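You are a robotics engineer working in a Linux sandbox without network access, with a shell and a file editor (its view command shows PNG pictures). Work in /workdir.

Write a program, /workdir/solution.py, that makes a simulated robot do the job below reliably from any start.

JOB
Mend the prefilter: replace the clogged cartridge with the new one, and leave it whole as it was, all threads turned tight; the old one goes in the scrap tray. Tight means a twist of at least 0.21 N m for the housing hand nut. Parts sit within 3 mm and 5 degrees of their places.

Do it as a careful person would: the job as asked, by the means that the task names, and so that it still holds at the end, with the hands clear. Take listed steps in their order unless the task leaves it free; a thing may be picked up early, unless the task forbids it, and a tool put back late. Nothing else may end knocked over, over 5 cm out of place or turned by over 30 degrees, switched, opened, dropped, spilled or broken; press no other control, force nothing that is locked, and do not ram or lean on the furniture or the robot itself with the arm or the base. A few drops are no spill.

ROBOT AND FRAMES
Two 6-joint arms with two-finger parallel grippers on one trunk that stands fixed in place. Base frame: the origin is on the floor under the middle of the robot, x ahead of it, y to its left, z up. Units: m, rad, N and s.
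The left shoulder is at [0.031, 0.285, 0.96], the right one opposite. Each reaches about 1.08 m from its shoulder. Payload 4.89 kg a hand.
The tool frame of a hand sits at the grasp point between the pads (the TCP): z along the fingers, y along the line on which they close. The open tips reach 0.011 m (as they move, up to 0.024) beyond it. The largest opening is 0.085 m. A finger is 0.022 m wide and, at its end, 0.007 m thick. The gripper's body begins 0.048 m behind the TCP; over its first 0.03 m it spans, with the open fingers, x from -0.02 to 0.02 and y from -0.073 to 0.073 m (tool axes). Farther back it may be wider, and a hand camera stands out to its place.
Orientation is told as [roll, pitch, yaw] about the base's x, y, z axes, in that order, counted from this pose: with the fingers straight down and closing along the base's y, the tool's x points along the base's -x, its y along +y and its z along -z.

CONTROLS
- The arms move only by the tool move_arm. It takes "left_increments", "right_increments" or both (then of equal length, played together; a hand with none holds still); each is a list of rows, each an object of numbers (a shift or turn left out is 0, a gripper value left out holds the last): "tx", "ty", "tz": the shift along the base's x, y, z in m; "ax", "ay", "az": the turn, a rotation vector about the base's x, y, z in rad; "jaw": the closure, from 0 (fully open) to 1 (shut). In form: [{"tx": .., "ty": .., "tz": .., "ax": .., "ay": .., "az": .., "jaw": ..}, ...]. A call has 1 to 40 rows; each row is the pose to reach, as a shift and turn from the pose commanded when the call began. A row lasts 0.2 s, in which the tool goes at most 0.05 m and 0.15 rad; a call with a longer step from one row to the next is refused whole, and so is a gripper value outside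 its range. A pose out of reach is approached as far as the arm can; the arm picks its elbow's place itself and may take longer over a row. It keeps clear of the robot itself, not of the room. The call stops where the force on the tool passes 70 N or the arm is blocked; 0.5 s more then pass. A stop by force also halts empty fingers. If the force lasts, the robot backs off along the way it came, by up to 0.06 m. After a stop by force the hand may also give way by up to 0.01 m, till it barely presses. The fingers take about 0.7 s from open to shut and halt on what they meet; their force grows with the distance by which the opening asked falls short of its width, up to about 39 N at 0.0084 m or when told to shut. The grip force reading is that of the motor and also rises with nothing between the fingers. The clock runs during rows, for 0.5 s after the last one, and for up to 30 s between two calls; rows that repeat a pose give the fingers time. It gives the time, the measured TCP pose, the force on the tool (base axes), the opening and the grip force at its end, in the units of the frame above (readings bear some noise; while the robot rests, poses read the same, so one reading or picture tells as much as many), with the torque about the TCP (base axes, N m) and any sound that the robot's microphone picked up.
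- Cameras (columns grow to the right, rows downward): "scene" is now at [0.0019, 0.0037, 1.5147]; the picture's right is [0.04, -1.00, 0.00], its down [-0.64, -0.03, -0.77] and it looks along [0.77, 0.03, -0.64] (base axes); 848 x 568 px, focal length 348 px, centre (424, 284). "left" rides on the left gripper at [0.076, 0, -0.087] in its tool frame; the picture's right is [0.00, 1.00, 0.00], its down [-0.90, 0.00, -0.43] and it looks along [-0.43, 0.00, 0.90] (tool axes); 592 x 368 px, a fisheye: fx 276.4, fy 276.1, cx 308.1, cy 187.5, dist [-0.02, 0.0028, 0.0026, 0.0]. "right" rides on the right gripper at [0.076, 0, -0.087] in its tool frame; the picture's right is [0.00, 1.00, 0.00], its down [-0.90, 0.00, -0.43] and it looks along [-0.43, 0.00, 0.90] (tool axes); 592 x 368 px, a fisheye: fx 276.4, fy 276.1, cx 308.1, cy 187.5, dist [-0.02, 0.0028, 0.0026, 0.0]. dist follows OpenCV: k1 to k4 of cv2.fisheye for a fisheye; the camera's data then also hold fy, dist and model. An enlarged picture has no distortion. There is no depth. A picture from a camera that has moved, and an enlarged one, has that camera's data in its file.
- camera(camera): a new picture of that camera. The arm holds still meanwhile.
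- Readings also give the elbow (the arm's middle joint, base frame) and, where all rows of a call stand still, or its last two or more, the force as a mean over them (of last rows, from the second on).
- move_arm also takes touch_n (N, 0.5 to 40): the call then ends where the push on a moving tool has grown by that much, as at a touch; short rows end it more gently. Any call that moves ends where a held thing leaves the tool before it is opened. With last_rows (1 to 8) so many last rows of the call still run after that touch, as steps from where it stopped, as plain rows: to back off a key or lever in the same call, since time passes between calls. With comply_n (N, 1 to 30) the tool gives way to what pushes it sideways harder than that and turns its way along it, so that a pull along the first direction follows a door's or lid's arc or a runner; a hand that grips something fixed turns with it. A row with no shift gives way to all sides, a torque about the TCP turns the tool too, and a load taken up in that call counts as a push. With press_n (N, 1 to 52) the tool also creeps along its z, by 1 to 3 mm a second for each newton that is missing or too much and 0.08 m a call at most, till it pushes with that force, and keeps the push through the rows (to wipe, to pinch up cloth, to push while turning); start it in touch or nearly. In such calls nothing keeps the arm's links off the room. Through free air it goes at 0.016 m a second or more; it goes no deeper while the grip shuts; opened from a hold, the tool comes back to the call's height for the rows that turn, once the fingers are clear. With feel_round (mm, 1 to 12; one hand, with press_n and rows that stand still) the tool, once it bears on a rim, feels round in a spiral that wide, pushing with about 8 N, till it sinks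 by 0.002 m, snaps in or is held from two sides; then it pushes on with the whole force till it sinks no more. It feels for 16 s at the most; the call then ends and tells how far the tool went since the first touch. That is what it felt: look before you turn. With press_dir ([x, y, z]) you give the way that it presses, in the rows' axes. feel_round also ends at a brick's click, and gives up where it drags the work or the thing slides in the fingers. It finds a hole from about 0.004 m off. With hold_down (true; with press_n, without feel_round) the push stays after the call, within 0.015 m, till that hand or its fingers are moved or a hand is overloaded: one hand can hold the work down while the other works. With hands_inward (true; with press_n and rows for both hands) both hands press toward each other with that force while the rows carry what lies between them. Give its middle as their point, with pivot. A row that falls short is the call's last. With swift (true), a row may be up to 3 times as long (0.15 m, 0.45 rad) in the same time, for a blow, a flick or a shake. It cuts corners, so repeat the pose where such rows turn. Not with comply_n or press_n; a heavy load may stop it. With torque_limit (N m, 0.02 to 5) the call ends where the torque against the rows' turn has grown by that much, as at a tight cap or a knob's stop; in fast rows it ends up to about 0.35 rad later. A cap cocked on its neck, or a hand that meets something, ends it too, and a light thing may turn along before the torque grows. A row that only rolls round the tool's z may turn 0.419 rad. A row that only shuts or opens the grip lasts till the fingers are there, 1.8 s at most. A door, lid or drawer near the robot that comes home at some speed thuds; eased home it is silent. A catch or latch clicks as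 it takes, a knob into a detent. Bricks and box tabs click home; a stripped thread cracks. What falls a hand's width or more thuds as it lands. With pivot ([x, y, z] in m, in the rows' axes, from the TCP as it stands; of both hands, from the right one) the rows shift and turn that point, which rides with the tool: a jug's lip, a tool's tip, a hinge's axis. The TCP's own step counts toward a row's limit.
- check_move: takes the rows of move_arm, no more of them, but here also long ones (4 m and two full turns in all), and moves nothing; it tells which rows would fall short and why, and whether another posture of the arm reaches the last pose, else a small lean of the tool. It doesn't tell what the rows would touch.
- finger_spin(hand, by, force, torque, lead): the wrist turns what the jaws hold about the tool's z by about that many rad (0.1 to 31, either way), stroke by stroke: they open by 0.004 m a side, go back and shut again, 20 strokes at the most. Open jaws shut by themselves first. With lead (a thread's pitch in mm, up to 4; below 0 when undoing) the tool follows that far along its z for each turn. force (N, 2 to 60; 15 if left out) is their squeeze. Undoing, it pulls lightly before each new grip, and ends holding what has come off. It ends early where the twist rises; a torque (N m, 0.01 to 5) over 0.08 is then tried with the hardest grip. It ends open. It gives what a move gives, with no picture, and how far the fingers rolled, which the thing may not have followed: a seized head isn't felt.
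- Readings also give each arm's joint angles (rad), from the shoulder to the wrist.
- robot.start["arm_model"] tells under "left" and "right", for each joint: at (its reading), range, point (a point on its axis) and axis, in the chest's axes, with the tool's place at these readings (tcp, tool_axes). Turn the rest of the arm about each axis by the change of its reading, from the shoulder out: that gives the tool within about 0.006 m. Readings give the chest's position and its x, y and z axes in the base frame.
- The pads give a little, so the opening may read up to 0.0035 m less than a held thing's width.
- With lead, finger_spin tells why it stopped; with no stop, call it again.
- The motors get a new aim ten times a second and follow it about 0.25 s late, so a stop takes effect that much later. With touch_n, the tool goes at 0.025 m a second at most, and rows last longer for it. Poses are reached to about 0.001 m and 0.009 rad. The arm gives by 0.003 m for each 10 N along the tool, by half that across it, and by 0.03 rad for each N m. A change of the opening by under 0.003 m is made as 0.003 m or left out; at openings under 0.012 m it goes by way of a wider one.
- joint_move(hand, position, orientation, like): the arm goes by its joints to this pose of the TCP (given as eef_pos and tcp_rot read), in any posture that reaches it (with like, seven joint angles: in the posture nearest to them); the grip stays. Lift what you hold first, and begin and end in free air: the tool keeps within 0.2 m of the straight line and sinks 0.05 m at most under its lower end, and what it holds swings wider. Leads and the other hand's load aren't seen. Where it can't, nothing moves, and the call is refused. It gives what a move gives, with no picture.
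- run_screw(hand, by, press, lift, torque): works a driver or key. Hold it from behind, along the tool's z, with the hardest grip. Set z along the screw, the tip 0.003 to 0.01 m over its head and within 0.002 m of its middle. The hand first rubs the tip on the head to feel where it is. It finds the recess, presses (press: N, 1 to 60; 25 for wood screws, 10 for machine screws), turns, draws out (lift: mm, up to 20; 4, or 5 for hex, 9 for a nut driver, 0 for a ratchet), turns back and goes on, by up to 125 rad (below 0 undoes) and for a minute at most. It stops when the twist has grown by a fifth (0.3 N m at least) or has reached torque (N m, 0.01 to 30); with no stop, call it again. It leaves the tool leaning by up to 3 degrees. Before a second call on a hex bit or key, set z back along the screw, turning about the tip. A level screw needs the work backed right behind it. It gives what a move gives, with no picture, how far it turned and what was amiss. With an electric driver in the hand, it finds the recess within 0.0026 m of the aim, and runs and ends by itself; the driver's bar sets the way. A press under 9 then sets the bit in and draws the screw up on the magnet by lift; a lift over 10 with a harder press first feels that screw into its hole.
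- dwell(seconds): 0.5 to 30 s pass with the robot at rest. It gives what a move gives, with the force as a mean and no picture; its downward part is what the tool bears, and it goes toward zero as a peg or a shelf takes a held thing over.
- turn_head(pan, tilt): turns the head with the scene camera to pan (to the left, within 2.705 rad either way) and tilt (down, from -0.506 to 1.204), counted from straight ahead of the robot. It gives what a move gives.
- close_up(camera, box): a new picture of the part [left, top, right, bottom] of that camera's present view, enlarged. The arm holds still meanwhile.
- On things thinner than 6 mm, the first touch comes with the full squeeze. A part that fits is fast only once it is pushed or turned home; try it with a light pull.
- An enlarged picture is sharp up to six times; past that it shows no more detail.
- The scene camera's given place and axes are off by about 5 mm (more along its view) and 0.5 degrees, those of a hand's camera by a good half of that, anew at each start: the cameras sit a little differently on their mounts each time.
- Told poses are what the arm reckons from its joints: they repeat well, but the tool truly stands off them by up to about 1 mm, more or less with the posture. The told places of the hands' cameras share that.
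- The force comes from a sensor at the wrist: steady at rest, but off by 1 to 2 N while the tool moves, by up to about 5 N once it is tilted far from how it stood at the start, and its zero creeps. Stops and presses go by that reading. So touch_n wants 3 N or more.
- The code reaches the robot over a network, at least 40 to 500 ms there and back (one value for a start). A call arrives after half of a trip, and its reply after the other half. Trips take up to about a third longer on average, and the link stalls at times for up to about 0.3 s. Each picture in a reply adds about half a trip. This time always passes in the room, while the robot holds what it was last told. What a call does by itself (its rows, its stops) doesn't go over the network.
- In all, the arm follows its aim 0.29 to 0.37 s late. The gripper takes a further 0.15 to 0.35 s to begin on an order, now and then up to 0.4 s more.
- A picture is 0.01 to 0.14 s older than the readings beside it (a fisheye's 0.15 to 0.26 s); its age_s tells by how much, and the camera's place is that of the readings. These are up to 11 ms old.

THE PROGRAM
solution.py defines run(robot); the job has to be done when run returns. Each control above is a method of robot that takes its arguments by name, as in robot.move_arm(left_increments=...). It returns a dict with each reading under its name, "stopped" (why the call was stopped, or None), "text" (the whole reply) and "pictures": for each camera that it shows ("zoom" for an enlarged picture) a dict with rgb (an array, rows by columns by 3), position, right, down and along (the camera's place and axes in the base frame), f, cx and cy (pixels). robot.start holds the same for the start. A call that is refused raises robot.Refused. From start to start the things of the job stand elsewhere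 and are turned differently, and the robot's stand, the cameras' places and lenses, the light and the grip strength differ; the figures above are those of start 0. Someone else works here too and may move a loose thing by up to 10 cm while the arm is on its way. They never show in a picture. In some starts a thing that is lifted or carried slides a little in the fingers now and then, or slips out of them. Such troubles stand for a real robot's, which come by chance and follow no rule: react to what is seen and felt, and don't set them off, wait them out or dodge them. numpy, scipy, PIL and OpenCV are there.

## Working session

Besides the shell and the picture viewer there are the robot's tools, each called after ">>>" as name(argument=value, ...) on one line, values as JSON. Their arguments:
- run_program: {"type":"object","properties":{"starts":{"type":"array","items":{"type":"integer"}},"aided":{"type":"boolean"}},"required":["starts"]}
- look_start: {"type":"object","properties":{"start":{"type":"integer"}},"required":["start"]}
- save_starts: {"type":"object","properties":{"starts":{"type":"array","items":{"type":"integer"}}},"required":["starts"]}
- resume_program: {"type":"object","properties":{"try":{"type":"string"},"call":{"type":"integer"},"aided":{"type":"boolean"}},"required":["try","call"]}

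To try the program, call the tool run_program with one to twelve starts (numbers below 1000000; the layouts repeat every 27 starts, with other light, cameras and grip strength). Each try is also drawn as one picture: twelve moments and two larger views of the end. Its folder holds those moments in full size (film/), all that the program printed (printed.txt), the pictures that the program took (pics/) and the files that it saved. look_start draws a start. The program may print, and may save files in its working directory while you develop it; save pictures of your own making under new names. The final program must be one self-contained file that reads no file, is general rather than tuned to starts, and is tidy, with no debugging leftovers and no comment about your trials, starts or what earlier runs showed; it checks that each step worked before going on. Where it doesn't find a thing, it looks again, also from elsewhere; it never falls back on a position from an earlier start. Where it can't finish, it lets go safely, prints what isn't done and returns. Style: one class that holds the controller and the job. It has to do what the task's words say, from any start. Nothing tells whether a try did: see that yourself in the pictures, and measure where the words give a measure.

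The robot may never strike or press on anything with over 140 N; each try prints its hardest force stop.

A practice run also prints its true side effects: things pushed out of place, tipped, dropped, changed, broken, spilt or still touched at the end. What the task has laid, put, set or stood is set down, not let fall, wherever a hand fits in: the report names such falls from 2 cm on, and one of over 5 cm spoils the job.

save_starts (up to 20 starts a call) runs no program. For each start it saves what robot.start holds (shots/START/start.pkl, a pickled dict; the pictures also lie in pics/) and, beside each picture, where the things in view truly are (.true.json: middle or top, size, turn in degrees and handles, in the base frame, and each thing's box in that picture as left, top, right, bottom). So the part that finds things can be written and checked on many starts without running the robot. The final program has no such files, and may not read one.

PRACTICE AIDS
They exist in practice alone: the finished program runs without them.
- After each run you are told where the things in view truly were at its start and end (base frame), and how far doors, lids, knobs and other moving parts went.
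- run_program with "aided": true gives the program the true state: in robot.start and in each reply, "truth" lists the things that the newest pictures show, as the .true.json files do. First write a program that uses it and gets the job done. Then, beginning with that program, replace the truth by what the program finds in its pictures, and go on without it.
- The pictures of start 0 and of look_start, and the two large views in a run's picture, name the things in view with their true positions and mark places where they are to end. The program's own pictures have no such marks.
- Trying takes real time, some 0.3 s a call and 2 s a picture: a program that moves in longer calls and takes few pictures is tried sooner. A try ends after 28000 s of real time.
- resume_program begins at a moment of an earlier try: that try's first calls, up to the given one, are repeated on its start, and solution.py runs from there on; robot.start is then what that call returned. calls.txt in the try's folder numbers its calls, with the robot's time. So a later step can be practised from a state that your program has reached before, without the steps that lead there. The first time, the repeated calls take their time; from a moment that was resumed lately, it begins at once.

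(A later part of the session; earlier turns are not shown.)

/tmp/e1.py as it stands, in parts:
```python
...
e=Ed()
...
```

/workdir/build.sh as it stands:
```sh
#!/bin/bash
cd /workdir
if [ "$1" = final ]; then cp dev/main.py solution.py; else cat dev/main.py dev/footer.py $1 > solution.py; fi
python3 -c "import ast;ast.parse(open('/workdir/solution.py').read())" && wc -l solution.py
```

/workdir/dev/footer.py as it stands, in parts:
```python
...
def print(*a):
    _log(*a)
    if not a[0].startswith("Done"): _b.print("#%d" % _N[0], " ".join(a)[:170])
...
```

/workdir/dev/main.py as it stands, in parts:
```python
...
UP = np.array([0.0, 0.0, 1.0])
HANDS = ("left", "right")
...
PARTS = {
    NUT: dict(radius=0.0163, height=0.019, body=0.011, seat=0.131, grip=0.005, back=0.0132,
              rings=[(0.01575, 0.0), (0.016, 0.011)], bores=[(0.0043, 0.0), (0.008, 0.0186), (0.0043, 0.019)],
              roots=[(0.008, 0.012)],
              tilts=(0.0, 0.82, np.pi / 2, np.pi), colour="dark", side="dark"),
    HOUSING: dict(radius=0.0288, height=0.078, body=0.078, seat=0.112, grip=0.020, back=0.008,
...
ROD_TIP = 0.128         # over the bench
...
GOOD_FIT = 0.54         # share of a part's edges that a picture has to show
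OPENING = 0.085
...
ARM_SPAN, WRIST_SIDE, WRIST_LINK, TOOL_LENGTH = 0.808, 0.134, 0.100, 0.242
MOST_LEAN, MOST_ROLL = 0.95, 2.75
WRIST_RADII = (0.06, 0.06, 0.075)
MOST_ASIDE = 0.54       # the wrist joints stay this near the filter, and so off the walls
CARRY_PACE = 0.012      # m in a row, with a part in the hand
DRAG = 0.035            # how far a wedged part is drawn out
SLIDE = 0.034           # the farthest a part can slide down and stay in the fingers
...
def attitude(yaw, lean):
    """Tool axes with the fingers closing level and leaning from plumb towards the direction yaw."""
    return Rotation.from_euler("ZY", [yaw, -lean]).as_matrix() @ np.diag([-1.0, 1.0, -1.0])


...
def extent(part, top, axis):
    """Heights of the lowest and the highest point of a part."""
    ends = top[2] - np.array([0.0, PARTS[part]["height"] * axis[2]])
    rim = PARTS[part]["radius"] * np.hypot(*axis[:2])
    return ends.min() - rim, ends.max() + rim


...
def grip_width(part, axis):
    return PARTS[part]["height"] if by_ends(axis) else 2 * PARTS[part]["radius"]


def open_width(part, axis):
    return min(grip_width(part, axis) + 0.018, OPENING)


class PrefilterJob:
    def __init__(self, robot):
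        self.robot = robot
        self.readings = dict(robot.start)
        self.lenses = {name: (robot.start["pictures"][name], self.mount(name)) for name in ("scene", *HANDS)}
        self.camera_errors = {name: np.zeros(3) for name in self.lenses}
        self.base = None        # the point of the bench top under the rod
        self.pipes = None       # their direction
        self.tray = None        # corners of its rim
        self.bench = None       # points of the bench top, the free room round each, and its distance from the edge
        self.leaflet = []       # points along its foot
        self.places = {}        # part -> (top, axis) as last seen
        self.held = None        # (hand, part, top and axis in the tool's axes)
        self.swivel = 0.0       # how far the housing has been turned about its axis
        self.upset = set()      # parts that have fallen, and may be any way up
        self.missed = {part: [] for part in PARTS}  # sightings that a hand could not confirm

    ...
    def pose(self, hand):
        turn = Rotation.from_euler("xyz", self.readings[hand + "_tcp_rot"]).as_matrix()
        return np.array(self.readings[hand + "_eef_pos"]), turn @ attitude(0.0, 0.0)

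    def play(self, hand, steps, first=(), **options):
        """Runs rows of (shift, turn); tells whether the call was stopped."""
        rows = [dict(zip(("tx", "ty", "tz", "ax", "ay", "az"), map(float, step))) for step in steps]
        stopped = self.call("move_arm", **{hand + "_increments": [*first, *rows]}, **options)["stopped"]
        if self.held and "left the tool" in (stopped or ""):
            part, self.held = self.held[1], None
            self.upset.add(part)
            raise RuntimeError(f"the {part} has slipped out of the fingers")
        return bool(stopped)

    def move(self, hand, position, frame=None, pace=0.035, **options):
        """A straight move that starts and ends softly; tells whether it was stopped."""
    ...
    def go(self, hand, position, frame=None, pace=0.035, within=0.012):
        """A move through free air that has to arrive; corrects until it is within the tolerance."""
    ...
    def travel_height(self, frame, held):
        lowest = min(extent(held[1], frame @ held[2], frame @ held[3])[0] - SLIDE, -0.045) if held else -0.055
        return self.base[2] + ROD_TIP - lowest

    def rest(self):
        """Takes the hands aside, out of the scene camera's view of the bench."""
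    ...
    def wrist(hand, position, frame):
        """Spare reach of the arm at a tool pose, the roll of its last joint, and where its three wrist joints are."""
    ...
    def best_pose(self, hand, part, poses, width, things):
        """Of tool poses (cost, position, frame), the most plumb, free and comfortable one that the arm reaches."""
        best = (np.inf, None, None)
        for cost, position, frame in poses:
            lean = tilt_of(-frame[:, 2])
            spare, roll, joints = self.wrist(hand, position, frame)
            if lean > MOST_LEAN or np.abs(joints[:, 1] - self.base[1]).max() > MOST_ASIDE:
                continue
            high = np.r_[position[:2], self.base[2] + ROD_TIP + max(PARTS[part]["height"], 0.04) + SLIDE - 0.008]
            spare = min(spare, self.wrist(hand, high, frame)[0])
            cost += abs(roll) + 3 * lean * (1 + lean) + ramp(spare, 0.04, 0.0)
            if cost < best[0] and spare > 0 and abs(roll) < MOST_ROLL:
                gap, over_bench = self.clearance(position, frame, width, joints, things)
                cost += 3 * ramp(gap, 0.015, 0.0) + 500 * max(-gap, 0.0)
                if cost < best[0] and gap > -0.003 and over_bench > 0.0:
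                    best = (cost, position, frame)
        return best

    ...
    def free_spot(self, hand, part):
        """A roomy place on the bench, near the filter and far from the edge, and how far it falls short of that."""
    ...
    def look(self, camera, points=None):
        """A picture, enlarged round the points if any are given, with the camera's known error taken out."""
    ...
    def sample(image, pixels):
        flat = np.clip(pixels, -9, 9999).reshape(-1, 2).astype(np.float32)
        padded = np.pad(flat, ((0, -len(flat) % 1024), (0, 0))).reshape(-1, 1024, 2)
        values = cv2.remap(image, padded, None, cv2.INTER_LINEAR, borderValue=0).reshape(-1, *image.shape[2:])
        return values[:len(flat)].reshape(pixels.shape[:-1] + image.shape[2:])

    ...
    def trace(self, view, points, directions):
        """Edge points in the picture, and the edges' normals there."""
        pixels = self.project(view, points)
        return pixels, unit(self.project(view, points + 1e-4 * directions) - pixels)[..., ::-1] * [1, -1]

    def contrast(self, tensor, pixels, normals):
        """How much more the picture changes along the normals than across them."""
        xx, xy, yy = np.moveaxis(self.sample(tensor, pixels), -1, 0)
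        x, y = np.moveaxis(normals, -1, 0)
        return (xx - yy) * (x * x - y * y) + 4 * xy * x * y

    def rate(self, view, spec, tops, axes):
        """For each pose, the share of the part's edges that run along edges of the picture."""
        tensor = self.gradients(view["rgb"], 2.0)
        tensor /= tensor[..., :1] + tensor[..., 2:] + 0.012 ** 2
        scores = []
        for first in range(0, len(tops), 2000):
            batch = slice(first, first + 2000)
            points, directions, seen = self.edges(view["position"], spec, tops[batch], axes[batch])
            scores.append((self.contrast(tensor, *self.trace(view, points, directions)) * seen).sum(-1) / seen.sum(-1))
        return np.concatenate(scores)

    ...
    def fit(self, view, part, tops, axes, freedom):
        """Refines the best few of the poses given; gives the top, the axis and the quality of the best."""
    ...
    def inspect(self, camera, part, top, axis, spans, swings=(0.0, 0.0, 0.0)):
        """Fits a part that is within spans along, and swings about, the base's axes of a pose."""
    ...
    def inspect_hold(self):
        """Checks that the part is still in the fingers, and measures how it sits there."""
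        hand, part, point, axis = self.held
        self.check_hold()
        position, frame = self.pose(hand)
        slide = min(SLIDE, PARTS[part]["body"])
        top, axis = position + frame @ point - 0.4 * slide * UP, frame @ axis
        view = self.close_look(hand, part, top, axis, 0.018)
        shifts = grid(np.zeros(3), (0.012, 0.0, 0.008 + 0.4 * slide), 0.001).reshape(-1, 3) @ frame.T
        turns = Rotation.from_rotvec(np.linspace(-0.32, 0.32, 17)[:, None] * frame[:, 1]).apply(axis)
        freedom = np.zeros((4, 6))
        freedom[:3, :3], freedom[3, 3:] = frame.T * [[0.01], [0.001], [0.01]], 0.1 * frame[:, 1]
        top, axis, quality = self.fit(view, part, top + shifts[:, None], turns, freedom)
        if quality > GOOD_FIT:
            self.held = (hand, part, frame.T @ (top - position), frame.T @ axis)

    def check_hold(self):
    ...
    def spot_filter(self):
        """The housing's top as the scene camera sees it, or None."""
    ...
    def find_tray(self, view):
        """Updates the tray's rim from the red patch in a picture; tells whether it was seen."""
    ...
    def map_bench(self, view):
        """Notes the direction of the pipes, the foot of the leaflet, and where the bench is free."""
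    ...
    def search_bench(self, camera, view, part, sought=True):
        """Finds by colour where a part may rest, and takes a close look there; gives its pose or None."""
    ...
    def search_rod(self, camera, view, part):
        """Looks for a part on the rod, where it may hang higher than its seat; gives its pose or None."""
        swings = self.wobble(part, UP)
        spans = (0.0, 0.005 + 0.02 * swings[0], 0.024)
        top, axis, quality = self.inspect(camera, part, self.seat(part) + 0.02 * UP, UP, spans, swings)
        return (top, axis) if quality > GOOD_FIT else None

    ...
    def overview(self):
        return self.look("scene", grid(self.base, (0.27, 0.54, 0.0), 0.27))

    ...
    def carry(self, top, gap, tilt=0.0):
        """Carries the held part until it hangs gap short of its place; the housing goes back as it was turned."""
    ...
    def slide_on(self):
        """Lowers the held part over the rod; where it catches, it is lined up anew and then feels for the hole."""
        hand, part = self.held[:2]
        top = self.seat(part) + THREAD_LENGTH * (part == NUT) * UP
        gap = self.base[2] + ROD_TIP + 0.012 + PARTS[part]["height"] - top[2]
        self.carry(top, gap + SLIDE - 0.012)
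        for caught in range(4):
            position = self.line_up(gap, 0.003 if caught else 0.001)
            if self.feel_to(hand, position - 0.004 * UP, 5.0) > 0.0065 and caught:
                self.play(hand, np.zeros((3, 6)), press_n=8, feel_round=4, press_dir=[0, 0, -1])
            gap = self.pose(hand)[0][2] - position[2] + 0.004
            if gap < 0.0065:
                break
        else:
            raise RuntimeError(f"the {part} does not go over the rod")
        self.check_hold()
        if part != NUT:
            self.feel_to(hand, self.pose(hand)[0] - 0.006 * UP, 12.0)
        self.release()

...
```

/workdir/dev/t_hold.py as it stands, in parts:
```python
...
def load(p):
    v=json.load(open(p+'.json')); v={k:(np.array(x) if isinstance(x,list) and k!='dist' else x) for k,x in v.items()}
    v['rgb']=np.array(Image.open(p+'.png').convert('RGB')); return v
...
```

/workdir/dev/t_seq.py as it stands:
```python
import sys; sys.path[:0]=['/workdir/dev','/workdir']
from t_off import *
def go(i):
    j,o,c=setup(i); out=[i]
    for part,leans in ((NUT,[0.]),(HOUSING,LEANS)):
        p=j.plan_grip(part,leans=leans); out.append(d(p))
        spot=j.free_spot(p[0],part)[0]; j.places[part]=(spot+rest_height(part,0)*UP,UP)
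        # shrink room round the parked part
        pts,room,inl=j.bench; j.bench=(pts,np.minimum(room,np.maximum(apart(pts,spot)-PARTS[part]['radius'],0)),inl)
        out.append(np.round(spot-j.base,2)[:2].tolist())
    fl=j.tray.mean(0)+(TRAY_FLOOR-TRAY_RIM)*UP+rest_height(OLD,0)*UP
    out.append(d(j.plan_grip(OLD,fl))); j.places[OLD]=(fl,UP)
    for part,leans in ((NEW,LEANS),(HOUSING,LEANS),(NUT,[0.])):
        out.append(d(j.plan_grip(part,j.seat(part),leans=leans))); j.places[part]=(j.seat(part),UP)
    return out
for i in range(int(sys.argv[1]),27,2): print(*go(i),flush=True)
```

```bash
cd /workdir && python3 - <<'EOF'
p='dev/main.py'; s=open(p).read()
def rep(a,b):
    global s
    assert s.count(a)==1,a
    s=s.replace(a,b)
rep('''        top, axis, quality = self.fit(view, part, top + shifts[:, None], turns, freedom)
        if quality > GOOD_FIT:
            self.held = (hand, part, frame.T @ (top - position), frame.T @ axis)
''','''        for error in np.outer([0.0, 0.002, -0.002], frame[:, 1]):  # of the camera, since the fingers centre the part
            seen, turned, quality = self.fit(view, part, top + error + shifts[:, None], turns, freedom)
            if quality > GOOD_FIT:
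                self.held = (hand, part, frame.T @ (seen - error - position), frame.T @ turned)
                return
''')
open(p,'w').write(s)
EOF
cat > dev/t_fuzz.py <<'EOF'
"""whole program against a dummy robot that shows useless pictures from some call on"""
import sys,pickle,glob,numpy as np,traceback,warnings
warnings.simplefilter('error')
sys.path.insert(0,'dev')
import main as M
start=pickle.load(open(sorted(glob.glob('shots/*/start.pkl'))[0],'rb'))
rng=np.random.default_rng(0)
def pic(kind,cam):
    v=dict(start['pictures'][cam]); sh=v['rgb'].shape
    v['rgb']={'black':np.zeros(sh,np.uint8),'white':np.full(sh,255,np.uint8),'noise':rng.integers(0,255,sh).astype(np.uint8),
              'green':np.broadcast_to(np.array([120,170,145],np.uint8),sh).copy(),'blue':np.broadcast_to(np.array([40,70,160],np.uint8),sh).copy(),
              'red':np.broadcast_to(np.array([190,40,40],np.uint8),sh).copy(),'real':v['rgb']}[kind]
    return v
for kind in ('black','white','noise','green','red','blue'):
    class R:
        Refused=type('Refused',(Exception,),{})
        def camera(s,camera): return {'pictures':{camera:pic(s.kind,camera)}}
        def close_up(s,camera,box): return {'pictures':{'zoom':pic(s.kind,camera)}}
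    r=R(); r.start=start; r.kind='real'
    J=M.PrefilterJob(r); J.base=np.array([0.85,-0.01,0.74]); v=J.overview(); J.map_bench(v); J.find_tray(v); r.kind=kind
    tests=dict(tray=lambda:J.find_tray(J.overview()),
      rod=lambda:J.search_rod('scene',None,M.NUT), bench=lambda:[J.search_bench(c,J.look(c),p) for p in (M.NUT,M.NEW,M.HOUSING) for c in('scene','left')] if kind not in('blue',) else 0,
      cup=lambda:J.inspect('scene',M.NUT,J.base+0.019*M.UP,M.UP,(0.02,0.02,0))[2], spot=lambda:J.spot_filter(), map=lambda:J.map_bench(J.overview()), free=lambda:J.free_spot('left',M.NUT)[1])
    for n,t in tests.items():
        try: o=t(); print(kind,n,'ok',str(o)[:50].replace('\n',''),flush=True)
        except RuntimeError as e: print(kind,n,'RuntimeError',e)
        except Exception as e: print(kind,n,'CRASH',type(e).__name__,str(e)[:100],traceback.extract_tb(e.__traceback__)[-1].name)
EOF
timeout 550 python3 dev/t_fuzz.py; grep -h -o "heard: [a-z, ]*" runs/0{18,30,31,38}_*/log.txt | sort | uniq -c
```

```text
black tray ok False
black rod ok None
black bench CRASH error OpenCV(4.12.0) /io/opencv/modules/imgproc/src/imgwarp.cpp:1703: error: (-215:Assertion failed) !_map sample
black cup CRASH RuntimeWarning invalid value encountered in divide rate
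black spot ok None
black map RuntimeError the bench is not to be seen
black free ok 0.35977205634117126
white tray ok False
white rod ok None
white bench CRASH error OpenCV(4.12.0) /io/opencv/modules/imgproc/src/imgwarp.cpp:1703: error: (-215:Assertion failed) !_map sample
white cup CRASH RuntimeWarning invalid value encountered in divide rate
white spot ok None
white map RuntimeError the bench is not to be seen
white free ok 0.35977205634117126
noise tray ok False
noise rod ok None
noise bench ok [None, None, None, None, None, None]
noise cup CRASH RuntimeWarning invalid value encountered in divide rate
noise spot ok None
noise map RuntimeError the bench is not to be seen
noise free ok 0.35977205634117126
green tray ok False
green rod ok None
green bench ok [None, None, None, None, None, None]
green cup CRASH RuntimeWarning invalid value encountered in divide rate
green spot ok None
green map ok None
green free ok 0.0
red tray ok True
red rod ok None
red bench ok [None, None, None, None, None, None]
red cup CRASH RuntimeWarning invalid value encountered in divide rate
red spot ok None
red map RuntimeError the bench is not to be seen
red free ok 0.35977205634117126
blue tray ok False
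blue rod ok None
blue bench ok 0
blue cup CRASH RuntimeWarning invalid value encountered in divide rate
blue spot ok None
blue map RuntimeError the bench is not to be seen
blue free ok 0.35977205634117126
      7 heard: thud
      1 heard: thud,thudException ignored in: <_io.FileIO name='shots/0/start.pkl' mode='rb' closefd=True>
Traceback (most recent call last):
  File "/workdir/dev/t_fuzz.py", line 6, in <module>
    start=pickle.load(open(sorted(glob.glob('shots/*/start.pkl'))[0],'rb'))
ResourceWarning: unclosed file <_io.BufferedReader name='shots/0/start.pkl'>
```

```bash
cd /workdir && python3 - <<'EOF'
p='dev/main.py'; s=open(p).read()
def rep(a,b):
    global s
    assert s.count(a)==1,a
    s=s.replace(a,b)
rep("((0, -len(flat) % 1024), (0, 0))","((0, 1024 - len(flat) % 1024), (0, 0))")
rep('''            scores.append((self.contrast(tensor, *self.trace(view, points, directions)) * seen).sum(-1) / seen.sum(-1))
''','''            along = self.contrast(tensor, *self.trace(view, points, directions)) * seen
            scores.append(along.sum(-1) / np.maximum(seen.sum(-1), 20))
''')
open(p,'w').write(s)
EOF
timeout 400 python3 dev/t_fuzz.py 2>/dev/null | grep -E "CRASH|bench|cup"; awk 'length>120' dev/main.py
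```

```text
black bench ok [None, None, None, None, None, None]
black cup ok 0.0
black map RuntimeError the bench is not to be seen
white bench ok [None, None, None, None, None, None]
white cup ok 0.0
white map RuntimeError the bench is not to be seen
noise bench ok [None, None, None, None, None, None]
noise cup ok 0.4616519581135207
noise map RuntimeError the bench is not to be seen
green bench ok [None, None, None, None, None, None]
green cup ok 0.0
red bench ok [None, None, None, None, None, None]
red cup ok 0.0
red map RuntimeError the bench is not to be seen
blue bench ok 0
blue cup ok 0.0
blue map RuntimeError the bench is not to be seen
```

```bash
cd /workdir && (timeout 550 python3 dev/t_seq.py 0 > v/s0.txt 2>&1 & timeout 550 python3 dev/t_seq.py 1 > v/s1.txt 2>&1; wait); cat v/s0.txt v/s1.txt | sort -n | cut -c1-150; ./build.sh
```

```text
                                                  ~~^^^
                     ~^^^
    for i in range(int(sys.argv[1]),27,2): print(*go(i),flush=True)
    spot=j.free_spot(p[0],part)[0]; j.places[part]=(spot+rest_height(part,0)*UP,UP)
  File "/workdir/dev/t_seq.py", line 16, in <module>
  File "/workdir/dev/t_seq.py", line 7, in go
Traceback (most recent call last):
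TypeError: 'NoneType' object is not subscriptable
1 ('r', 0.31, -0.0) [0.03, -0.14] ('r', 0.31, -0.0) [0.02, -0.27] ('l', -0.42, -0.0) ('r', 0.52, -0.0) ('r', -0.0, -0.0) ('r', 0.21, -0.0)
3 ('r', 0.31, -0.0) [0.01, -0.15] ('r', 0.31, 0.08) [0.01, -0.24] ('l', -0.42, 0.16) ('r', 0.21, -0.0) ('r', -0.0, 0.08) ('r', 0.1, -0.0)
5 ('l', -0.21, -0.0) [-0.07, -0.09] ('l', -0.21, -0.0) [-0.08, 0.0] ('l', -0.21, -0.0) ('l', -0.1, -0.0) ('l', -0.31, -0.0) ('l', -0.31, -0.0)
7 ('r', 0.31, -0.0) [0.02, -0.24] ('r', 0.31, -0.0) [0.12, -0.26] ('l', -0.42, -0.0) ('r', 0.1, -0.0) ('r', -0.0, -0.0) ('r', -0.0, -0.0)
9 ('l', -0.31, -0.0) [0.04, 0.31] ('l', -0.31, 0.08) [0.04, 0.4] ('l', -0.31, 0.08) ('r', 0.21, 0.16) ('l', 0.21, 0.08) ('l', 0.1, -0.0)
11 ('l', -0.31, -0.0) [0.09, 0.33] ('l', -0.31, -0.0) [0.02, 0.4] ('l', -0.31, -0.0) ('l', -0.52, -0.0) ('l', 0.21, -0.0) ('l', 0.1, -0.0)
13 ('l', -0.21, -0.0) [0.02, 0.13] ('l', -0.21, -0.0) [-0.05, 0.11] ('l', -0.21, -0.0) ('l', -0.63, 0.08) ('l', -0.1, -0.0) ('l', -0.63, -0.0)
15 ('r', 0.31, -0.0) [0.07, -0.23] ('r', 0.31, -0.0) [0.01, -0.31] ('l', -0.42, 0.08) ('r', 0.21, -0.0) ('r', -0.0, -0.0) ('r', 0.1, -0.0)
17 ('l', -0.31, -0.0) [0.03, 0.38] ('l', -0.31, 0.08) [-0.09, -0.07] ('l', -0.31, 0.08) ('r', 0.21, 0.26) ('l', -0.42, 0.08) ('l', 0.21, -0.0)
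19 ('r', 0.21, -0.0) [0.04, -0.26] ('r', 0.21, -0.0) [0.08, -0.35] ('r', 0.21, 0.08) ('r', -0.0, -0.0) ('r', -0.21, -0.0) ('r', -0.1, -0.0)
21 ('l', -0.31, -0.0) [-0.0, 0.12] ('l', -0.31, 0.08) [0.03, 0.4] ('l', -0.31, 0.08) ('r', 0.1, 0.16) ('l', 0.21, 0.08) ('l', -0.63, -0.0)
23 ('r', 0.31, -0.0) [0.03, -0.25] ('r', 0.31, 0.08) [0.02, -0.34] ('l', -0.42, 0.16) ('r', 0.1, -0.0) ('r', -0.1, 0.08) ('r', -0.0, -0.0)
25 ('l', -0.31, -0.0) [0.0, 0.13] ('l', -0.31, 0.08) [-0.09, 0.11] ('l', -0.31, 0.08) ('l', -0.52, 0.16) ('l', -0.21, 0.08) ('l', 0.63, -0.0)
1257 solution.py
```

```bash
cd /workdir && python3 - <<'EOF'
p='dev/main.py'; s=open(p).read()
def rep(a,b):
    global s
    assert s.count(a)==1,a
    s=s.replace(a,b)
rep('''def open_width(part, axis):
    return min(grip_width(part, axis) + 0.018, OPENING)
''','''def open_width(part, axis):
    return min(grip_width(part, axis) + 0.018, OPENING)


def slide_room(part):
    return min(SLIDE, PARTS[part]["body"])
''')
rep('''        lowest = min(extent(held[1], frame @ held[2], frame @ held[3])[0] - SLIDE, -0.045) if held else -0.055
        return self.base[2] + ROD_TIP - lowest
''','''        lowest = extent(held[1], frame @ held[2], frame @ held[3])[0] - slide_room(held[1]) if held else 0.0
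        return self.base[2] + ROD_TIP + max(-lowest, HEADROOM)
''')
rep('''            high = np.r_[position[:2], self.base[2] + ROD_TIP + max(PARTS[part]["height"], 0.04) + SLIDE - 0.008]
            spare = min(spare, self.wrist(hand, high, frame)[0])
''','''            spare = min(spare, self.wrist(hand, np.r_[position[:2], high], frame)[0])
''')
rep('''        best = (np.inf, None, None)
        for cost, position, frame in poses:
''','''        high = self.base[2] + ROD_TIP + max(PARTS[part]["height"] + slide_room(part) - 0.008, HEADROOM)
        best = (np.inf, None, None)
        for cost, position, frame in poses:
''')
rep('''        slide = min(SLIDE, PARTS[part]["body"])
''','''        slide = slide_room(part)
''')
rep("self.carry(top, gap + SLIDE - 0.012)","self.carry(top, gap + slide_room(part) - 0.01)")
rep('''CARRY_PACE = 0.012      # m in a row, with a part in the hand
''','''HEADROOM = 0.055        # the TCP travels at least this far over the rod
CARRY_PACE = 0.012      # m in a row, with a part in the hand
''')
open(p,'w').write(s)
EOF
(timeout 550 python3 dev/t_seq.py 0 > v/s0.txt 2>&1 & timeout 550 python3 dev/t_seq.py 1 > v/s1.txt 2>&1; wait); cat v/s0.txt v/s1.txt | sort -n | cut -c1-150; awk 'length>120' dev/main.py; ./build.sh; cat dev/t_seq.py
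```

```text
0 ('r', 0.31, -0.0) [0.02, -0.25] ('r', 0.31, 0.08) [0.04, -0.34] ('l', -0.31, 0.08) ('r', 0.1, 0.08) ('r', -0.1, 0.08) ('r', -0.0, -0.0)
1 ('r', 0.31, -0.0) [0.03, -0.14] ('r', 0.31, -0.0) [0.02, -0.27] ('l', -0.42, -0.0) ('r', 0.52, -0.0) ('r', -0.0, -0.0) ('r', 0.21, -0.0)
2 ('l', -0.21, -0.0) [0.04, 0.36] ('l', -0.21, -0.0) [-0.06, 0.14] ('l', -0.21, 0.08) ('r', 0.21, 0.4) ('l', -0.1, -0.0) ('l', 0.21, -0.0)
3 ('r', 0.31, -0.0) [0.01, -0.15] ('r', 0.31, 0.08) [0.01, -0.24] ('l', -0.42, 0.16) ('r', 0.21, -0.0) ('r', -0.0, 0.08) ('r', 0.1, -0.0)
4 ('r', 0.31, -0.0) [0.06, -0.12] ('r', 0.31, -0.0) [0.02, -0.29] ('l', -0.42, -0.0) ('r', -0.0, -0.0) ('r', -0.1, -0.0) ('r', 0.1, -0.0)
5 ('l', -0.21, -0.0) [-0.07, -0.09] ('l', -0.21, -0.0) [-0.08, 0.0] ('l', -0.21, -0.0) ('l', -0.1, -0.0) ('l', -0.31, -0.0) ('l', -0.31, -0.0)
6 ('r', 0.42, -0.0) [0.08, -0.11] ('r', 0.42, -0.0) [0.03, -0.19] ('l', -0.42, -0.0) ('r', 0.42, -0.0) ('r', 0.1, -0.0) ('r', 0.21, -0.0)
7 ('r', 0.31, -0.0) [0.02, -0.24] ('r', 0.31, -0.0) [0.12, -0.26] ('l', -0.42, -0.0) ('r', 0.1, -0.0) ('r', -0.0, -0.0) ('r', -0.0, -0.0)
8 ('l', -0.31, -0.0) [0.05, 0.13] ('l', -0.31, -0.0) [-0.07, 0.12] ('l', -0.31, -0.0) ('l', -0.52, -0.0) ('l', -0.21, -0.0) ('l', -0.31, -0.0)
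9 ('l', -0.31, -0.0) [0.04, 0.31] ('l', -0.31, 0.08) [0.04, 0.4] ('l', -0.31, 0.08) ('r', 0.21, 0.16) ('l', 0.21, 0.08) ('l', 0.1, -0.0)
10 ('r', 0.21, -0.0) [0.07, -0.14] ('r', 0.21, -0.0) [0.02, -0.23] ('r', 0.21, 0.16) ('r', 0.1, -0.0) ('r', -0.1, -0.0) ('r', -0.0, -0.0)
11 ('l', -0.31, -0.0) [0.09, 0.33] ('l', -0.31, -0.0) [0.02, 0.4] ('l', -0.31, -0.0) ('l', -0.52, -0.0) ('l', 0.21, -0.0) ('l', 0.1, -0.0)
12 ('r', 0.31, -0.0) [0.05, -0.13] ('r', 0.31, -0.0) [0.04, -0.3] ('l', -0.42, 0.08) ('r', -0.0, -0.0) ('r', -0.1, -0.0) ('r', 0.1, -0.0)
13 ('l', -0.21, -0.0) [0.02, 0.13] ('l', -0.21, -0.0) [-0.05, 0.11] ('l', -0.21, -0.0) ('l', -0.63, 0.08) ('l', -0.1, -0.0) ('l', -0.63, -0.0)
14 ('r', 0.21, -0.0) [0.07, -0.13] ('r', 0.21, -0.0) [0.04, -0.22] ('r', 0.21, 0.08) ('r', 0.1, -0.0) ('r', -0.1, -0.0) ('r', 0.1, -0.0)
15 ('r', 0.31, -0.0) [0.07, -0.23] ('r', 0.31, -0.0) [0.01, -0.31] ('l', -0.42, 0.08) ('r', 0.21, -0.0) ('r', -0.0, -0.0) ('r', 0.1, -0.0)
16 ('r', 0.31, -0.0) [0.05, -0.12] ('r', 0.31, -0.0) [0.06, -0.3] ('l', -0.42, 0.08) ('r', 0.1, -0.0) ('r', -0.1, -0.0) ('r', 0.1, -0.0)
17 ('l', -0.31, -0.0) [0.03, 0.38] ('l', -0.31, 0.08) [-0.09, -0.07] ('l', -0.31, 0.08) ('r', 0.21, 0.26) ('l', -0.42, 0.08) ('l', 0.21, -0.0)
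18 ('r', 0.31, -0.0) [0.02, -0.16] ('r', 0.31, 0.08) [0.04, -0.36] ('l', -0.42, 0.16) ('r', -0.0, -0.0) ('r', -0.21, 0.08) ('r', 0.1, -0.0)
19 ('r', 0.21, -0.0) [0.04, -0.26] ('r', 0.21, -0.0) [0.08, -0.35] ('r', 0.21, 0.08) ('r', -0.0, -0.0) ('r', -0.21, -0.0) ('r', -0.1, -0.0)
20 ('r', 0.31, -0.0) [0.0, -0.26] ('r', 0.31, 0.08) [0.04, -0.34] ('l', -0.42, 0.16) ('r', 0.1, -0.0) ('r', -0.1, 0.08) ('r', -0.0, -0.0)
21 ('l', -0.31, -0.0) [-0.0, 0.12] ('l', -0.31, 0.08) [0.03, 0.4] ('l', -0.31, 0.08) ('r', 0.1, 0.16) ('l', 0.21, 0.08) ('l', -0.63, -0.0)
22 ('r', 0.31, -0.0) [0.04, -0.14] ('r', 0.31, -0.0) [0.11, -0.2] ('l', -0.42, -0.0) ('r', 0.1, -0.0) ('r', -0.0, -0.0) ('r', 0.1, -0.0)
23 ('r', 0.31, -0.0) [0.03, -0.25] ('r', 0.31, 0.08) [0.02, -0.34] ('l', -0.42, 0.16) ('r', 0.1, -0.0) ('r', -0.1, 0.08) ('r', -0.0, -0.0)
24 ('r', 0.31, -0.0) [0.04, -0.24] ('r', 0.31, -0.0) [0.08, -0.32] ('l', -0.42, -0.0) ('r', 0.21, -0.0) ('r', -0.1, -0.0) ('r', -0.0, -0.0)
25 ('l', -0.31, -0.0) [0.0, 0.13] ('l', -0.31, 0.08) [-0.09, 0.11] ('l', -0.31, 0.08) ('l', -0.52, 0.16) ('l', -0.21, 0.08) ('l', 0.63, -0.0)
26 ('r', 0.31, -0.0) [0.03, -0.15] ('r', 0.31, -0.0) [0.02, -0.35] ('l', -0.42, -0.0) ('r', -0.0, -0.0) ('r', -0.1, -0.0) ('r', 0.21, -0.0)
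1262 solution.py
import sys; sys.path[:0]=['/workdir/dev','/workdir']
from t_off import *
def go(i):
    j,o,c=setup(i); out=[i]
    for part,leans in ((NUT,[0.]),(HOUSING,LEANS)):
        p=j.plan_grip(part,leans=leans); out.append(d(p))
        spot=j.free_spot(p[0],part)[0]; j.places[part]=(spot+rest_height(part,0)*UP,UP)
        # shrink room round the parked part
        pts,room,inl=j.bench; j.bench=(pts,np.minimum(room,np.maximum(apart(pts,spot)-PARTS[part]['radius'],0)),inl)
        out.append(np.round(spot-j.base,2)[:2].tolist())
    fl=j.tray.mean(0)+(TRAY_FLOOR-TRAY_RIM)*UP+rest_height(OLD,0)*UP
    out.append(d(j.plan_grip(OLD,fl))); j.places[OLD]=(fl,UP)
    for part,leans in ((NEW,LEANS),(HOUSING,LEANS),(NUT,[0.])):
        out.append(d(j.plan_grip(part,j.seat(part),leans=leans))); j.places[part]=(j.seat(part),UP)
    return out
for i in range(int(sys.argv[1]),27,2): print(*go(i),flush=True)
```

```bash
cd /workdir && cat > dev/t_spare.py <<'EOF'
import sys; sys.path[:0]=['/workdir/dev','/workdir']
from main import *
W=PrefilterJob.wrist
for b in ([0.85,-0.01,0.74],[0.85,0.04,0.74],[0.85,-0.06,0.74],[0.8,-0.01,0.74]):
    b=np.array(b)
    for hand in HANDS:
        print(b,hand,[round(W(hand,b+h*UP,attitude(0,0))[0]*1e3,1) for h in (0.139,0.128+0.055,0.128+0.058,0.128+0.066)])
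EOF
python3 dev/t_spare.py
```

```text
[ 0.85 -0.01  0.74] left [np.float64(2.3), np.float64(-7.6), np.float64(-8.3), np.float64(-10.4)]
[ 0.85 -0.01  0.74] right [np.float64(11.6), np.float64(1.6), np.float64(0.8), np.float64(-1.3)]
[0.85 0.04 0.74] left [np.float64(24.9), np.float64(14.7), np.float64(13.9), np.float64(11.8)]
[0.85 0.04 0.74] right [np.float64(-12.2), np.float64(-22.0), np.float64(-22.8), np.float64(-24.8)]
[ 0.85 -0.06  0.74] left [np.float64(-22.4), np.float64(-32.0), np.float64(-32.8), np.float64(-34.8)]
[ 0.85 -0.06  0.74] right [np.float64(33.3), np.float64(23.0), np.float64(22.2), np.float64(20.1)]
[ 0.8  -0.01  0.74] left [np.float64(45.5), np.float64(35.0), np.float64(34.2), np.float64(32.0)]
[ 0.8  -0.01  0.74] right [np.float64(55.3), np.float64(44.6), np.float64(43.8), np.float64(41.6)]
```

```bash
cd /workdir && cat > dev/x_reach.py <<'EOF'


def run(robot):
    job = PrefilterJob(robot)
    job.rest()
    for hand, y in (("right", -0.01), ("left", 0.04)):
        here, now = job.pose(hand)
        for z in (0.88, 0.923):
            for x in (0.85, 0.856, 0.862, 0.868, 0.874, 0.88, 0.886):
                d = np.array([x, y, z]) - here
                rep = robot.check_move(**{hand + "_increments": [dict(tx=d[0], ty=d[1], tz=d[2])]})
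                _b.print(hand, x, z, round(job.wrist(hand, np.array([x, y, z]), now)[0] * 1e3, 1), rep["text"][:130].replace("\n", " "))
    job.go("right", np.array([0.8, -0.01, 0.96]), attitude(0.3, 0))
    job.go("right", np.array([0.8, -0.01, 0.925]), attitude(0.3, 0))
    for x in (0.85, 0.856, 0.862, 0.868):
        job.move("right", np.array([x, -0.01, 0.925]), attitude(0.3, 0))
        _b.print(x, job.pose("right")[0], job.readings["right_tcp_rot"], job.readings["stopped"])
EOF
./build.sh dev/x_reach.py
```

```text
1279 solution.py
```

>>> run_program(starts=[0], aided=true)

```text
start 0: the program ran to its end; ended at 18 s after 36 calls; force stops 0; side effects: none; picture: runs/039_start0/film.png
truly, at the start (base frame, m): new cartridge middle [0.877, -0.168, 0.772], turned 56.0 degrees; filter housing middle [0.85, -0.01, 0.813], turned -90.0 degrees; housing hand nut middle [0.85, -0.01, 0.861], turned -90.0 degrees; scrap tray inside top [0.829, 0.178, 0.744], turned -6.0 degrees; scrap tray middle [0.829, 0.178, 0.755], turned -96.0 degrees
truly, at the end (base frame, m): new cartridge middle [0.877, -0.168, 0.772], turned 56.0 degrees; filter housing middle [0.85, -0.01, 0.813], turned -90.0 degrees; housing hand nut middle [0.85, -0.01, 0.861], turned -90.0 degrees; scrap tray inside top [0.829, 0.178, 0.744], turned -6.0 degrees; scrap tray middle [0.829, 0.178, 0.755], turned -96.0 degrees; leaflet middle [1.156, -0.1, 0.873], turned -77.0 degrees
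right 0.85 0.88 11.2 every row is in reach
right 0.856 0.88 5.9 every row is in reach
right 0.862 0.88 0.6 every row is in reach
right 0.868 0.88 -4.7 every row is in reach
right 0.874 0.88 -10.0 every row is in reach
right 0.88 0.88 -15.3 right hand would fall short: row 1 (row 1: joint 3 at its end (1 is at the shoulder); short by 0.006 m and 0.0 rad; no clear postu
right 0.886 0.88 -20.6 right hand would fall short: row 1 (row 1: joint 3 at its end (1 is at the shoulder); short by 0.013 m and 0.0 rad; no clear postu
right 0.85 0.923 1.4 every row is in reach
right 0.856 0.923 -3.9 every row is in reach
right 0.862 0.923 -9.1 every row is in reach
right 0.868 0.923 -14.3 right hand would fall short: row 1 (row 1: joint 3 at its end (1 is at the shoulder); short by 0.005 m and 0.0 rad; no clear postu
right 0.874 0.923 -19.6 right hand would fall short: row 1 (row 1: joint 3 at its end (1 is at the shoulder); short by 0.011 m and 0.0 rad; no clear postu
right 0.88 0.923 -24.8 right hand would fall short: row 1 (row 1: joint 3 at its end (1 is at the shoulder); short by 0.018 m and 0.0 rad; no clear postu
right 0.886 0.923 -30.1 right hand would fall short: row 1 (row 1: joint 3 at its end (1 is at the shoulder); short by 0.025 m and 0.0 rad; no clear postu
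left 0.85 0.88 25.4 every row is in reach
left 0.856 0.88 20.1 every row is in reach
left 0.862 0.88 14.7 every row is in reach
left 0.868 0.88 9.3 every row is in reach
left 0.874 0.88 3.9 every row is in reach
left 0.88 0.88 -1.5 every row is in reach
left 0.886 0.88 -6.9 every row is in reach
left 0.85 0.923 15.4 every row is in reach
left 0.856 0.923 10.1 every row is in reach
left 0.862 0.923 4.8 every row is in reach
left 0.868 0.923 -0.5 every row is in reach
left 0.874 0.923 -5.8 every row is in reach
left 0.88 0.923 -11.1 every row is in reach
left 0.886 0.923 -16.5 left hand would fall short: row 1 (row 1: joint 3 at its end (1 is at the shoulder); short by 0.009 m and 0.0 rad; no clear postur
0.85 [ 0.8494 -0.0105  0.9245] [-0.003, 0.003, 0.3] None
0.856 [ 0.8563 -0.0101  0.9252] [-0.005, -0.006, 0.301] None
0.862 [ 0.8618 -0.0099  0.9256] [0.005, 0.0, 0.3] None
0.868 [ 0.8624 -0.0102  0.9241] [0.007, -0.002, 0.3] None
```

```bash
cd /workdir && python3 - <<'EOF'
p='dev/main.py'; s=open(p).read()
def rep(a,b):
    global s
    assert s.count(a)==1,a
    s=s.replace(a,b)
rep("spare = min(spare, self.wrist(hand, np.r_[position[:2], high], frame)[0])","spare = min(spare, self.wrist(hand, np.r_[position[:2], high], frame)[0] + STRETCH)")
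rep('''MOST_LEAN, MOST_ROLL = 0.95, 2.75
''','''STRETCH = 0.008         # further reach, with the elbow straight, for poses that are only passed through
MOST_LEAN, MOST_ROLL = 0.95, 2.75
''')
open(p,'w').write(s)
EOF
(timeout 550 python3 dev/t_seq.py 0 > v/s0.txt 2>&1 & timeout 550 python3 dev/t_seq.py 1 > v/s1.txt 2>&1; wait); cat v/s0.txt v/s1.txt | sort -n | grep -c -v -E "None|Error"; cat v/s0.txt v/s1.txt | grep -E "None|Error"; awk 'length>120' dev/main.py; cp dev/main.py dev/main_v10.py; ./build.sh
```

```text
27
1263 solution.py
```

>>> run_program(starts=[148,149,150,151,152,153,154,155,156,157,158,162], aided=false)

```text
start 148: the program ran to its end; ended at 658 s after 242 calls; force stops 0; side effects: none; picture: runs/040_start148/film.png
truly, at the start (base frame, m): new cartridge middle [0.832, -0.042, 0.772], turned 168.0 degrees; filter housing middle [0.85, 0.09, 0.813], turned -90.0 degrees; housing hand nut middle [0.85, 0.09, 0.861], turned -90.0 degrees; scrap tray inside top [0.827, 0.328, 0.744], turned 13.0 degrees; scrap tray middle [0.827, 0.328, 0.755], turned -77.0 degrees
truly, at the end (base frame, m): new cartridge middle [0.85, 0.09, 0.806], turned 173.0 degrees; filter housing middle [0.851, 0.09, 0.813], turned -90.0 degrees; housing hand nut middle [0.85, 0.09, 0.861], turned 104.0 degrees; clogged cartridge middle [0.826, 0.329, 0.776], turned -71.0 degrees; scrap tray inside top [0.827, 0.328, 0.744], turned 13.0 degrees

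start 149: the program ran to its end; ended at 536 s after 240 calls; force stops 0; side effects: none; picture: runs/040_start149/film.png
truly, at the start (base frame, m): new cartridge middle [0.705, -0.239, 0.772], turned -37.0 degrees; filter housing middle [0.8, -0.11, 0.813], turned -90.0 degrees; housing hand nut middle [0.8, -0.11, 0.861], turned -90.0 degrees; scrap tray inside top [0.804, 0.079, 0.744], turned -26.0 degrees; scrap tray middle [0.804, 0.079, 0.755], turned -116.0 degrees
truly, at the end (base frame, m): new cartridge middle [0.8, -0.11, 0.806], turned -31.0 degrees; filter housing middle [0.8, -0.109, 0.813], turned -91.0 degrees; housing hand nut middle [0.8, -0.11, 0.861], turned 110.0 degrees; clogged cartridge middle [0.808, 0.079, 0.776], turned -79.0 degrees; scrap tray inside top [0.804, 0.079, 0.744], turned -26.0 degrees

start 150: the program ran to its end; ended at 564 s after 245 calls; force stops 0; side effects: none; picture: runs/040_start150/film.png
truly, at the start (base frame, m): new cartridge middle [0.752, -0.152, 0.772], turned 68.0 degrees; filter housing middle [0.8, -0.01, 0.813], turned -90.0 degrees; housing hand nut middle [0.8, -0.01, 0.861], turned -90.0 degrees; scrap tray inside top [0.872, 0.15, 0.744], turned -12.0 degrees
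truly, at the end (base frame, m): new cartridge middle [0.8, -0.01, 0.806], turned 75.0 degrees; filter housing middle [0.8, -0.011, 0.813], turned -90.0 degrees; housing hand nut middle [0.8, -0.01, 0.861], turned 101.0 degrees; clogged cartridge middle [0.875, 0.151, 0.776], turned -77.0 degrees; scrap tray inside top [0.872, 0.15, 0.744], turned -12.0 degrees

start 151: the program ran to its end; ended at 547 s after 242 calls; force stops 0; side effects: none; picture: runs/040_start151/film.png
truly, at the start (base frame, m): new cartridge middle [0.747, -0.24, 0.772], turned 170.0 degrees; filter housing middle [0.8, -0.06, 0.813], turned -90.0 degrees; housing hand nut middle [0.8, -0.06, 0.861], turned -90.0 degrees; scrap tray inside top [0.803, 0.159, 0.744], turned 2.0 degrees
truly, at the end (base frame, m): new cartridge middle [0.8, -0.06, 0.806], turned -178.0 degrees; filter housing middle [0.8, -0.06, 0.813], turned -90.0 degrees; housing hand nut middle [0.8, -0.06, 0.861], turned 112.0 degrees; clogged cartridge middle [0.804, 0.161, 0.776], turned -78.0 degrees; scrap tray inside top [0.803, 0.159, 0.744], turned 2.0 degrees

start 152: the program ran to its end; ended at 591 s after 244 calls; force stops 0; side effects: none; picture: runs/040_start152/film.png
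truly, at the start (base frame, m): new cartridge middle [0.908, -0.075, 0.772], turned -90.0 degrees; filter housing middle [0.85, 0.04, 0.813], turned -90.0 degrees; housing hand nut middle [0.85, 0.04, 0.861], turned -90.0 degrees; scrap tray inside top [0.859, 0.23, 0.744], turned -31.0 degrees
truly, at the end (base frame, m): new cartridge middle [0.85, 0.04, 0.806], turned -115.0 degrees; filter housing middle [0.851, 0.04, 0.813], turned -91.0 degrees; housing hand nut middle [0.85, 0.04, 0.861], turned 98.0 degrees; clogged cartridge middle [0.864, 0.23, 0.776], turned -78.0 degrees; scrap tray inside top [0.859, 0.23, 0.744], turned -31.0 degrees
#143 Could not yet fit the new cartridge: the right camera does not find the new cartridge where it should be

start 153: the program ran to its end; ended at 568 s after 242 calls; force stops 0; side effects: none; picture: runs/040_start153/film.png
truly, at the start (base frame, m): new cartridge middle [0.767, -0.284, 0.772], turned 14.0 degrees; filter housing middle [0.85, -0.06, 0.813], turned -90.0 degrees; housing hand nut middle [0.85, -0.06, 0.861], turned -90.0 degrees; scrap tray inside top [0.848, 0.098, 0.744], turned -7.0 degrees; scrap tray middle [0.848, 0.098, 0.755], turned -97.0 degrees
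truly, at the end (base frame, m): new cartridge middle [0.85, -0.06, 0.806], turned 31.0 degrees; filter housing middle [0.851, -0.059, 0.813], turned -85.0 degrees; housing hand nut middle [0.85, -0.06, 0.861], turned 108.0 degrees; clogged cartridge middle [0.851, 0.098, 0.776], turned -79.0 degrees; scrap tray inside top [0.848, 0.098, 0.744], turned -7.0 degrees

start 154: the program ran to its end; ended at 567 s after 251 calls; force stops 0; side effects: none; picture: runs/040_start154/film.png
truly, at the start (base frame, m): new cartridge middle [0.793, -0.267, 0.772], turned -146.0 degrees; filter housing middle [0.8, -0.11, 0.813], turned -90.0 degrees; housing hand nut middle [0.8, -0.11, 0.861], turned -90.0 degrees; scrap tray inside top [0.743, 0.115, 0.744], turned 7.0 degrees; scrap tray middle [0.743, 0.115, 0.755], turned -83.0 degrees
truly, at the end (base frame, m): new cartridge middle [0.8, -0.11, 0.806], turned -136.0 degrees; filter housing middle [0.8, -0.109, 0.813], turned -91.0 degrees; housing hand nut middle [0.8, -0.11, 0.861], turned 106.0 degrees; clogged cartridge middle [0.746, 0.116, 0.776], turned -72.0 degrees; scrap tray inside top [0.743, 0.115, 0.744], turned 7.0 degrees
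#145 Could not yet fit the new cartridge: the right camera does not find the new cartridge where it should be

start 155: the program ran to its end; ended at 561 s after 238 calls; force stops 0; side effects: none; picture: runs/040_start155/film.png
truly, at the start (base frame, m): new cartridge middle [0.843, -0.211, 0.772], turned -149.0 degrees; filter housing middle [0.85, -0.06, 0.813], turned -90.0 degrees; housing hand nut middle [0.85, -0.06, 0.861], turned -90.0 degrees; scrap tray inside top [0.838, 0.134, 0.744], turned -21.0 degrees; scrap tray middle [0.838, 0.134, 0.755], turned -111.0 degrees
truly, at the end (base frame, m): new cartridge middle [0.85, -0.06, 0.806], turned -137.0 degrees; filter housing middle [0.85, -0.06, 0.813], turned -90.0 degrees; housing hand nut middle [0.85, -0.06, 0.861], turned 106.0 degrees; clogged cartridge middle [0.843, 0.136, 0.776], turned -78.0 degrees; scrap tray inside top [0.838, 0.134, 0.744], turned -21.0 degrees

start 156: the program ran to its end; ended at 544 s after 241 calls; force stops 0; side effects: none; picture: runs/040_start156/film.png
truly, at the start (base frame, m): new cartridge middle [0.887, -0.226, 0.772], turned -26.0 degrees; filter housing middle [0.85, 0.04, 0.813], turned -90.0 degrees; housing hand nut middle [0.85, 0.04, 0.861], turned -90.0 degrees; scrap tray inside top [0.795, 0.281, 0.744], turned 7.0 degrees; scrap tray middle [0.795, 0.281, 0.755], turned -83.0 degrees
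truly, at the end (base frame, m): new cartridge middle [0.85, 0.04, 0.806], turned -8.0 degrees; filter housing middle [0.85, 0.04, 0.813], turned -90.0 degrees; housing hand nut middle [0.85, 0.04, 0.861], turned 97.0 degrees; clogged cartridge middle [0.8, 0.283, 0.776], turned -72.0 degrees; scrap tray inside top [0.795, 0.281, 0.744], turned 7.0 degrees

start 157: the program ran to its end; ended at 810 s after 350 calls; force stops 0; side effects: none; picture: runs/040_start157/film.png
truly, at the start (base frame, m): new cartridge middle [0.883, -0.163, 0.772], turned 112.0 degrees; filter housing middle [0.75, -0.06, 0.813], turned -90.0 degrees; housing hand nut middle [0.75, -0.06, 0.861], turned -90.0 degrees; scrap tray inside top [0.757, 0.188, 0.744], turned 18.0 degrees
truly, at the end (base frame, m): new cartridge middle [0.75, -0.06, 0.806], turned -80.0 degrees; filter housing middle [0.751, -0.06, 0.813], turned -88.0 degrees; housing hand nut middle [0.75, -0.06, 0.861], turned 112.0 degrees; clogged cartridge middle [0.761, 0.191, 0.776], turned -77.0 degrees; scrap tray inside top [0.757, 0.188, 0.744], turned 18.0 degrees
#152 Could not yet fit the new cartridge: the new cartridge has slipped out of the fingers
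#176 Could not yet fit the new cartridge: the new cartridge has slipped out of the fingers

start 158: the program ran to its end; ended at 804 s after 383 calls; force stops 0; side effects: none; picture: runs/040_start158/film.png
truly, at the start (base frame, m): new cartridge middle [0.792, -0.212, 0.772], turned -87.0 degrees; filter housing middle [0.85, -0.06, 0.813], turned -90.0 degrees; housing hand nut middle [0.85, -0.06, 0.861], turned -90.0 degrees; scrap tray inside top [0.8, 0.13, 0.744], turned -12.0 degrees
truly, at the end (base frame, m): filter housing middle [0.85, -0.06, 0.813], turned -86.0 degrees; housing hand nut middle [0.85, -0.06, 0.861], turned 69.0 degrees; clogged cartridge middle [0.806, 0.134, 0.776], turned -79.0 degrees; scrap tray inside top [0.8, 0.13, 0.744], turned -12.0 degrees
#145 Could not yet fit the new cartridge: the right camera does not find the new cartridge where it should be
#214 Could not yet screw the hand nut tight: the hand nut has slipped out of the fingers
#239 Could not yet screw the hand nut tight: the hand nut is not in the fingers
#242 Could not yet put the hand nut down: the hand nut is not in the fingers
#246 Could not yet put the hand nut down: the hand nut is not in the fingers

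start 162: the program ran to its end; ended at 599 s after 254 calls; force stops 0; side effects: none; picture: runs/040_start162/film.png
truly, at the start (base frame, m): new cartridge middle [0.877, -0.168, 0.772], turned 56.0 degrees; filter housing middle [0.85, -0.01, 0.813], turned -90.0 degrees; housing hand nut middle [0.85, -0.01, 0.861], turned -90.0 degrees; scrap tray inside top [0.829, 0.178, 0.744], turned -6.0 degrees; scrap tray middle [0.829, 0.178, 0.755], turned -96.0 degrees
truly, at the end (base frame, m): new cartridge middle [0.85, -0.01, 0.806], turned 68.0 degrees; filter housing middle [0.851, -0.01, 0.813], turned -89.0 degrees; housing hand nut middle [0.85, -0.01, 0.861], turned 123.0 degrees; clogged cartridge middle [0.832, 0.182, 0.776], turned -78.0 degrees; scrap tray inside top [0.829, 0.178, 0.744], turned -6.0 degrees
#77 Could not yet undo the hand nut: the hand nut does not come to rest where it should
#84 Could not yet put the hand nut down: the hand nut does not come to rest where it should
```

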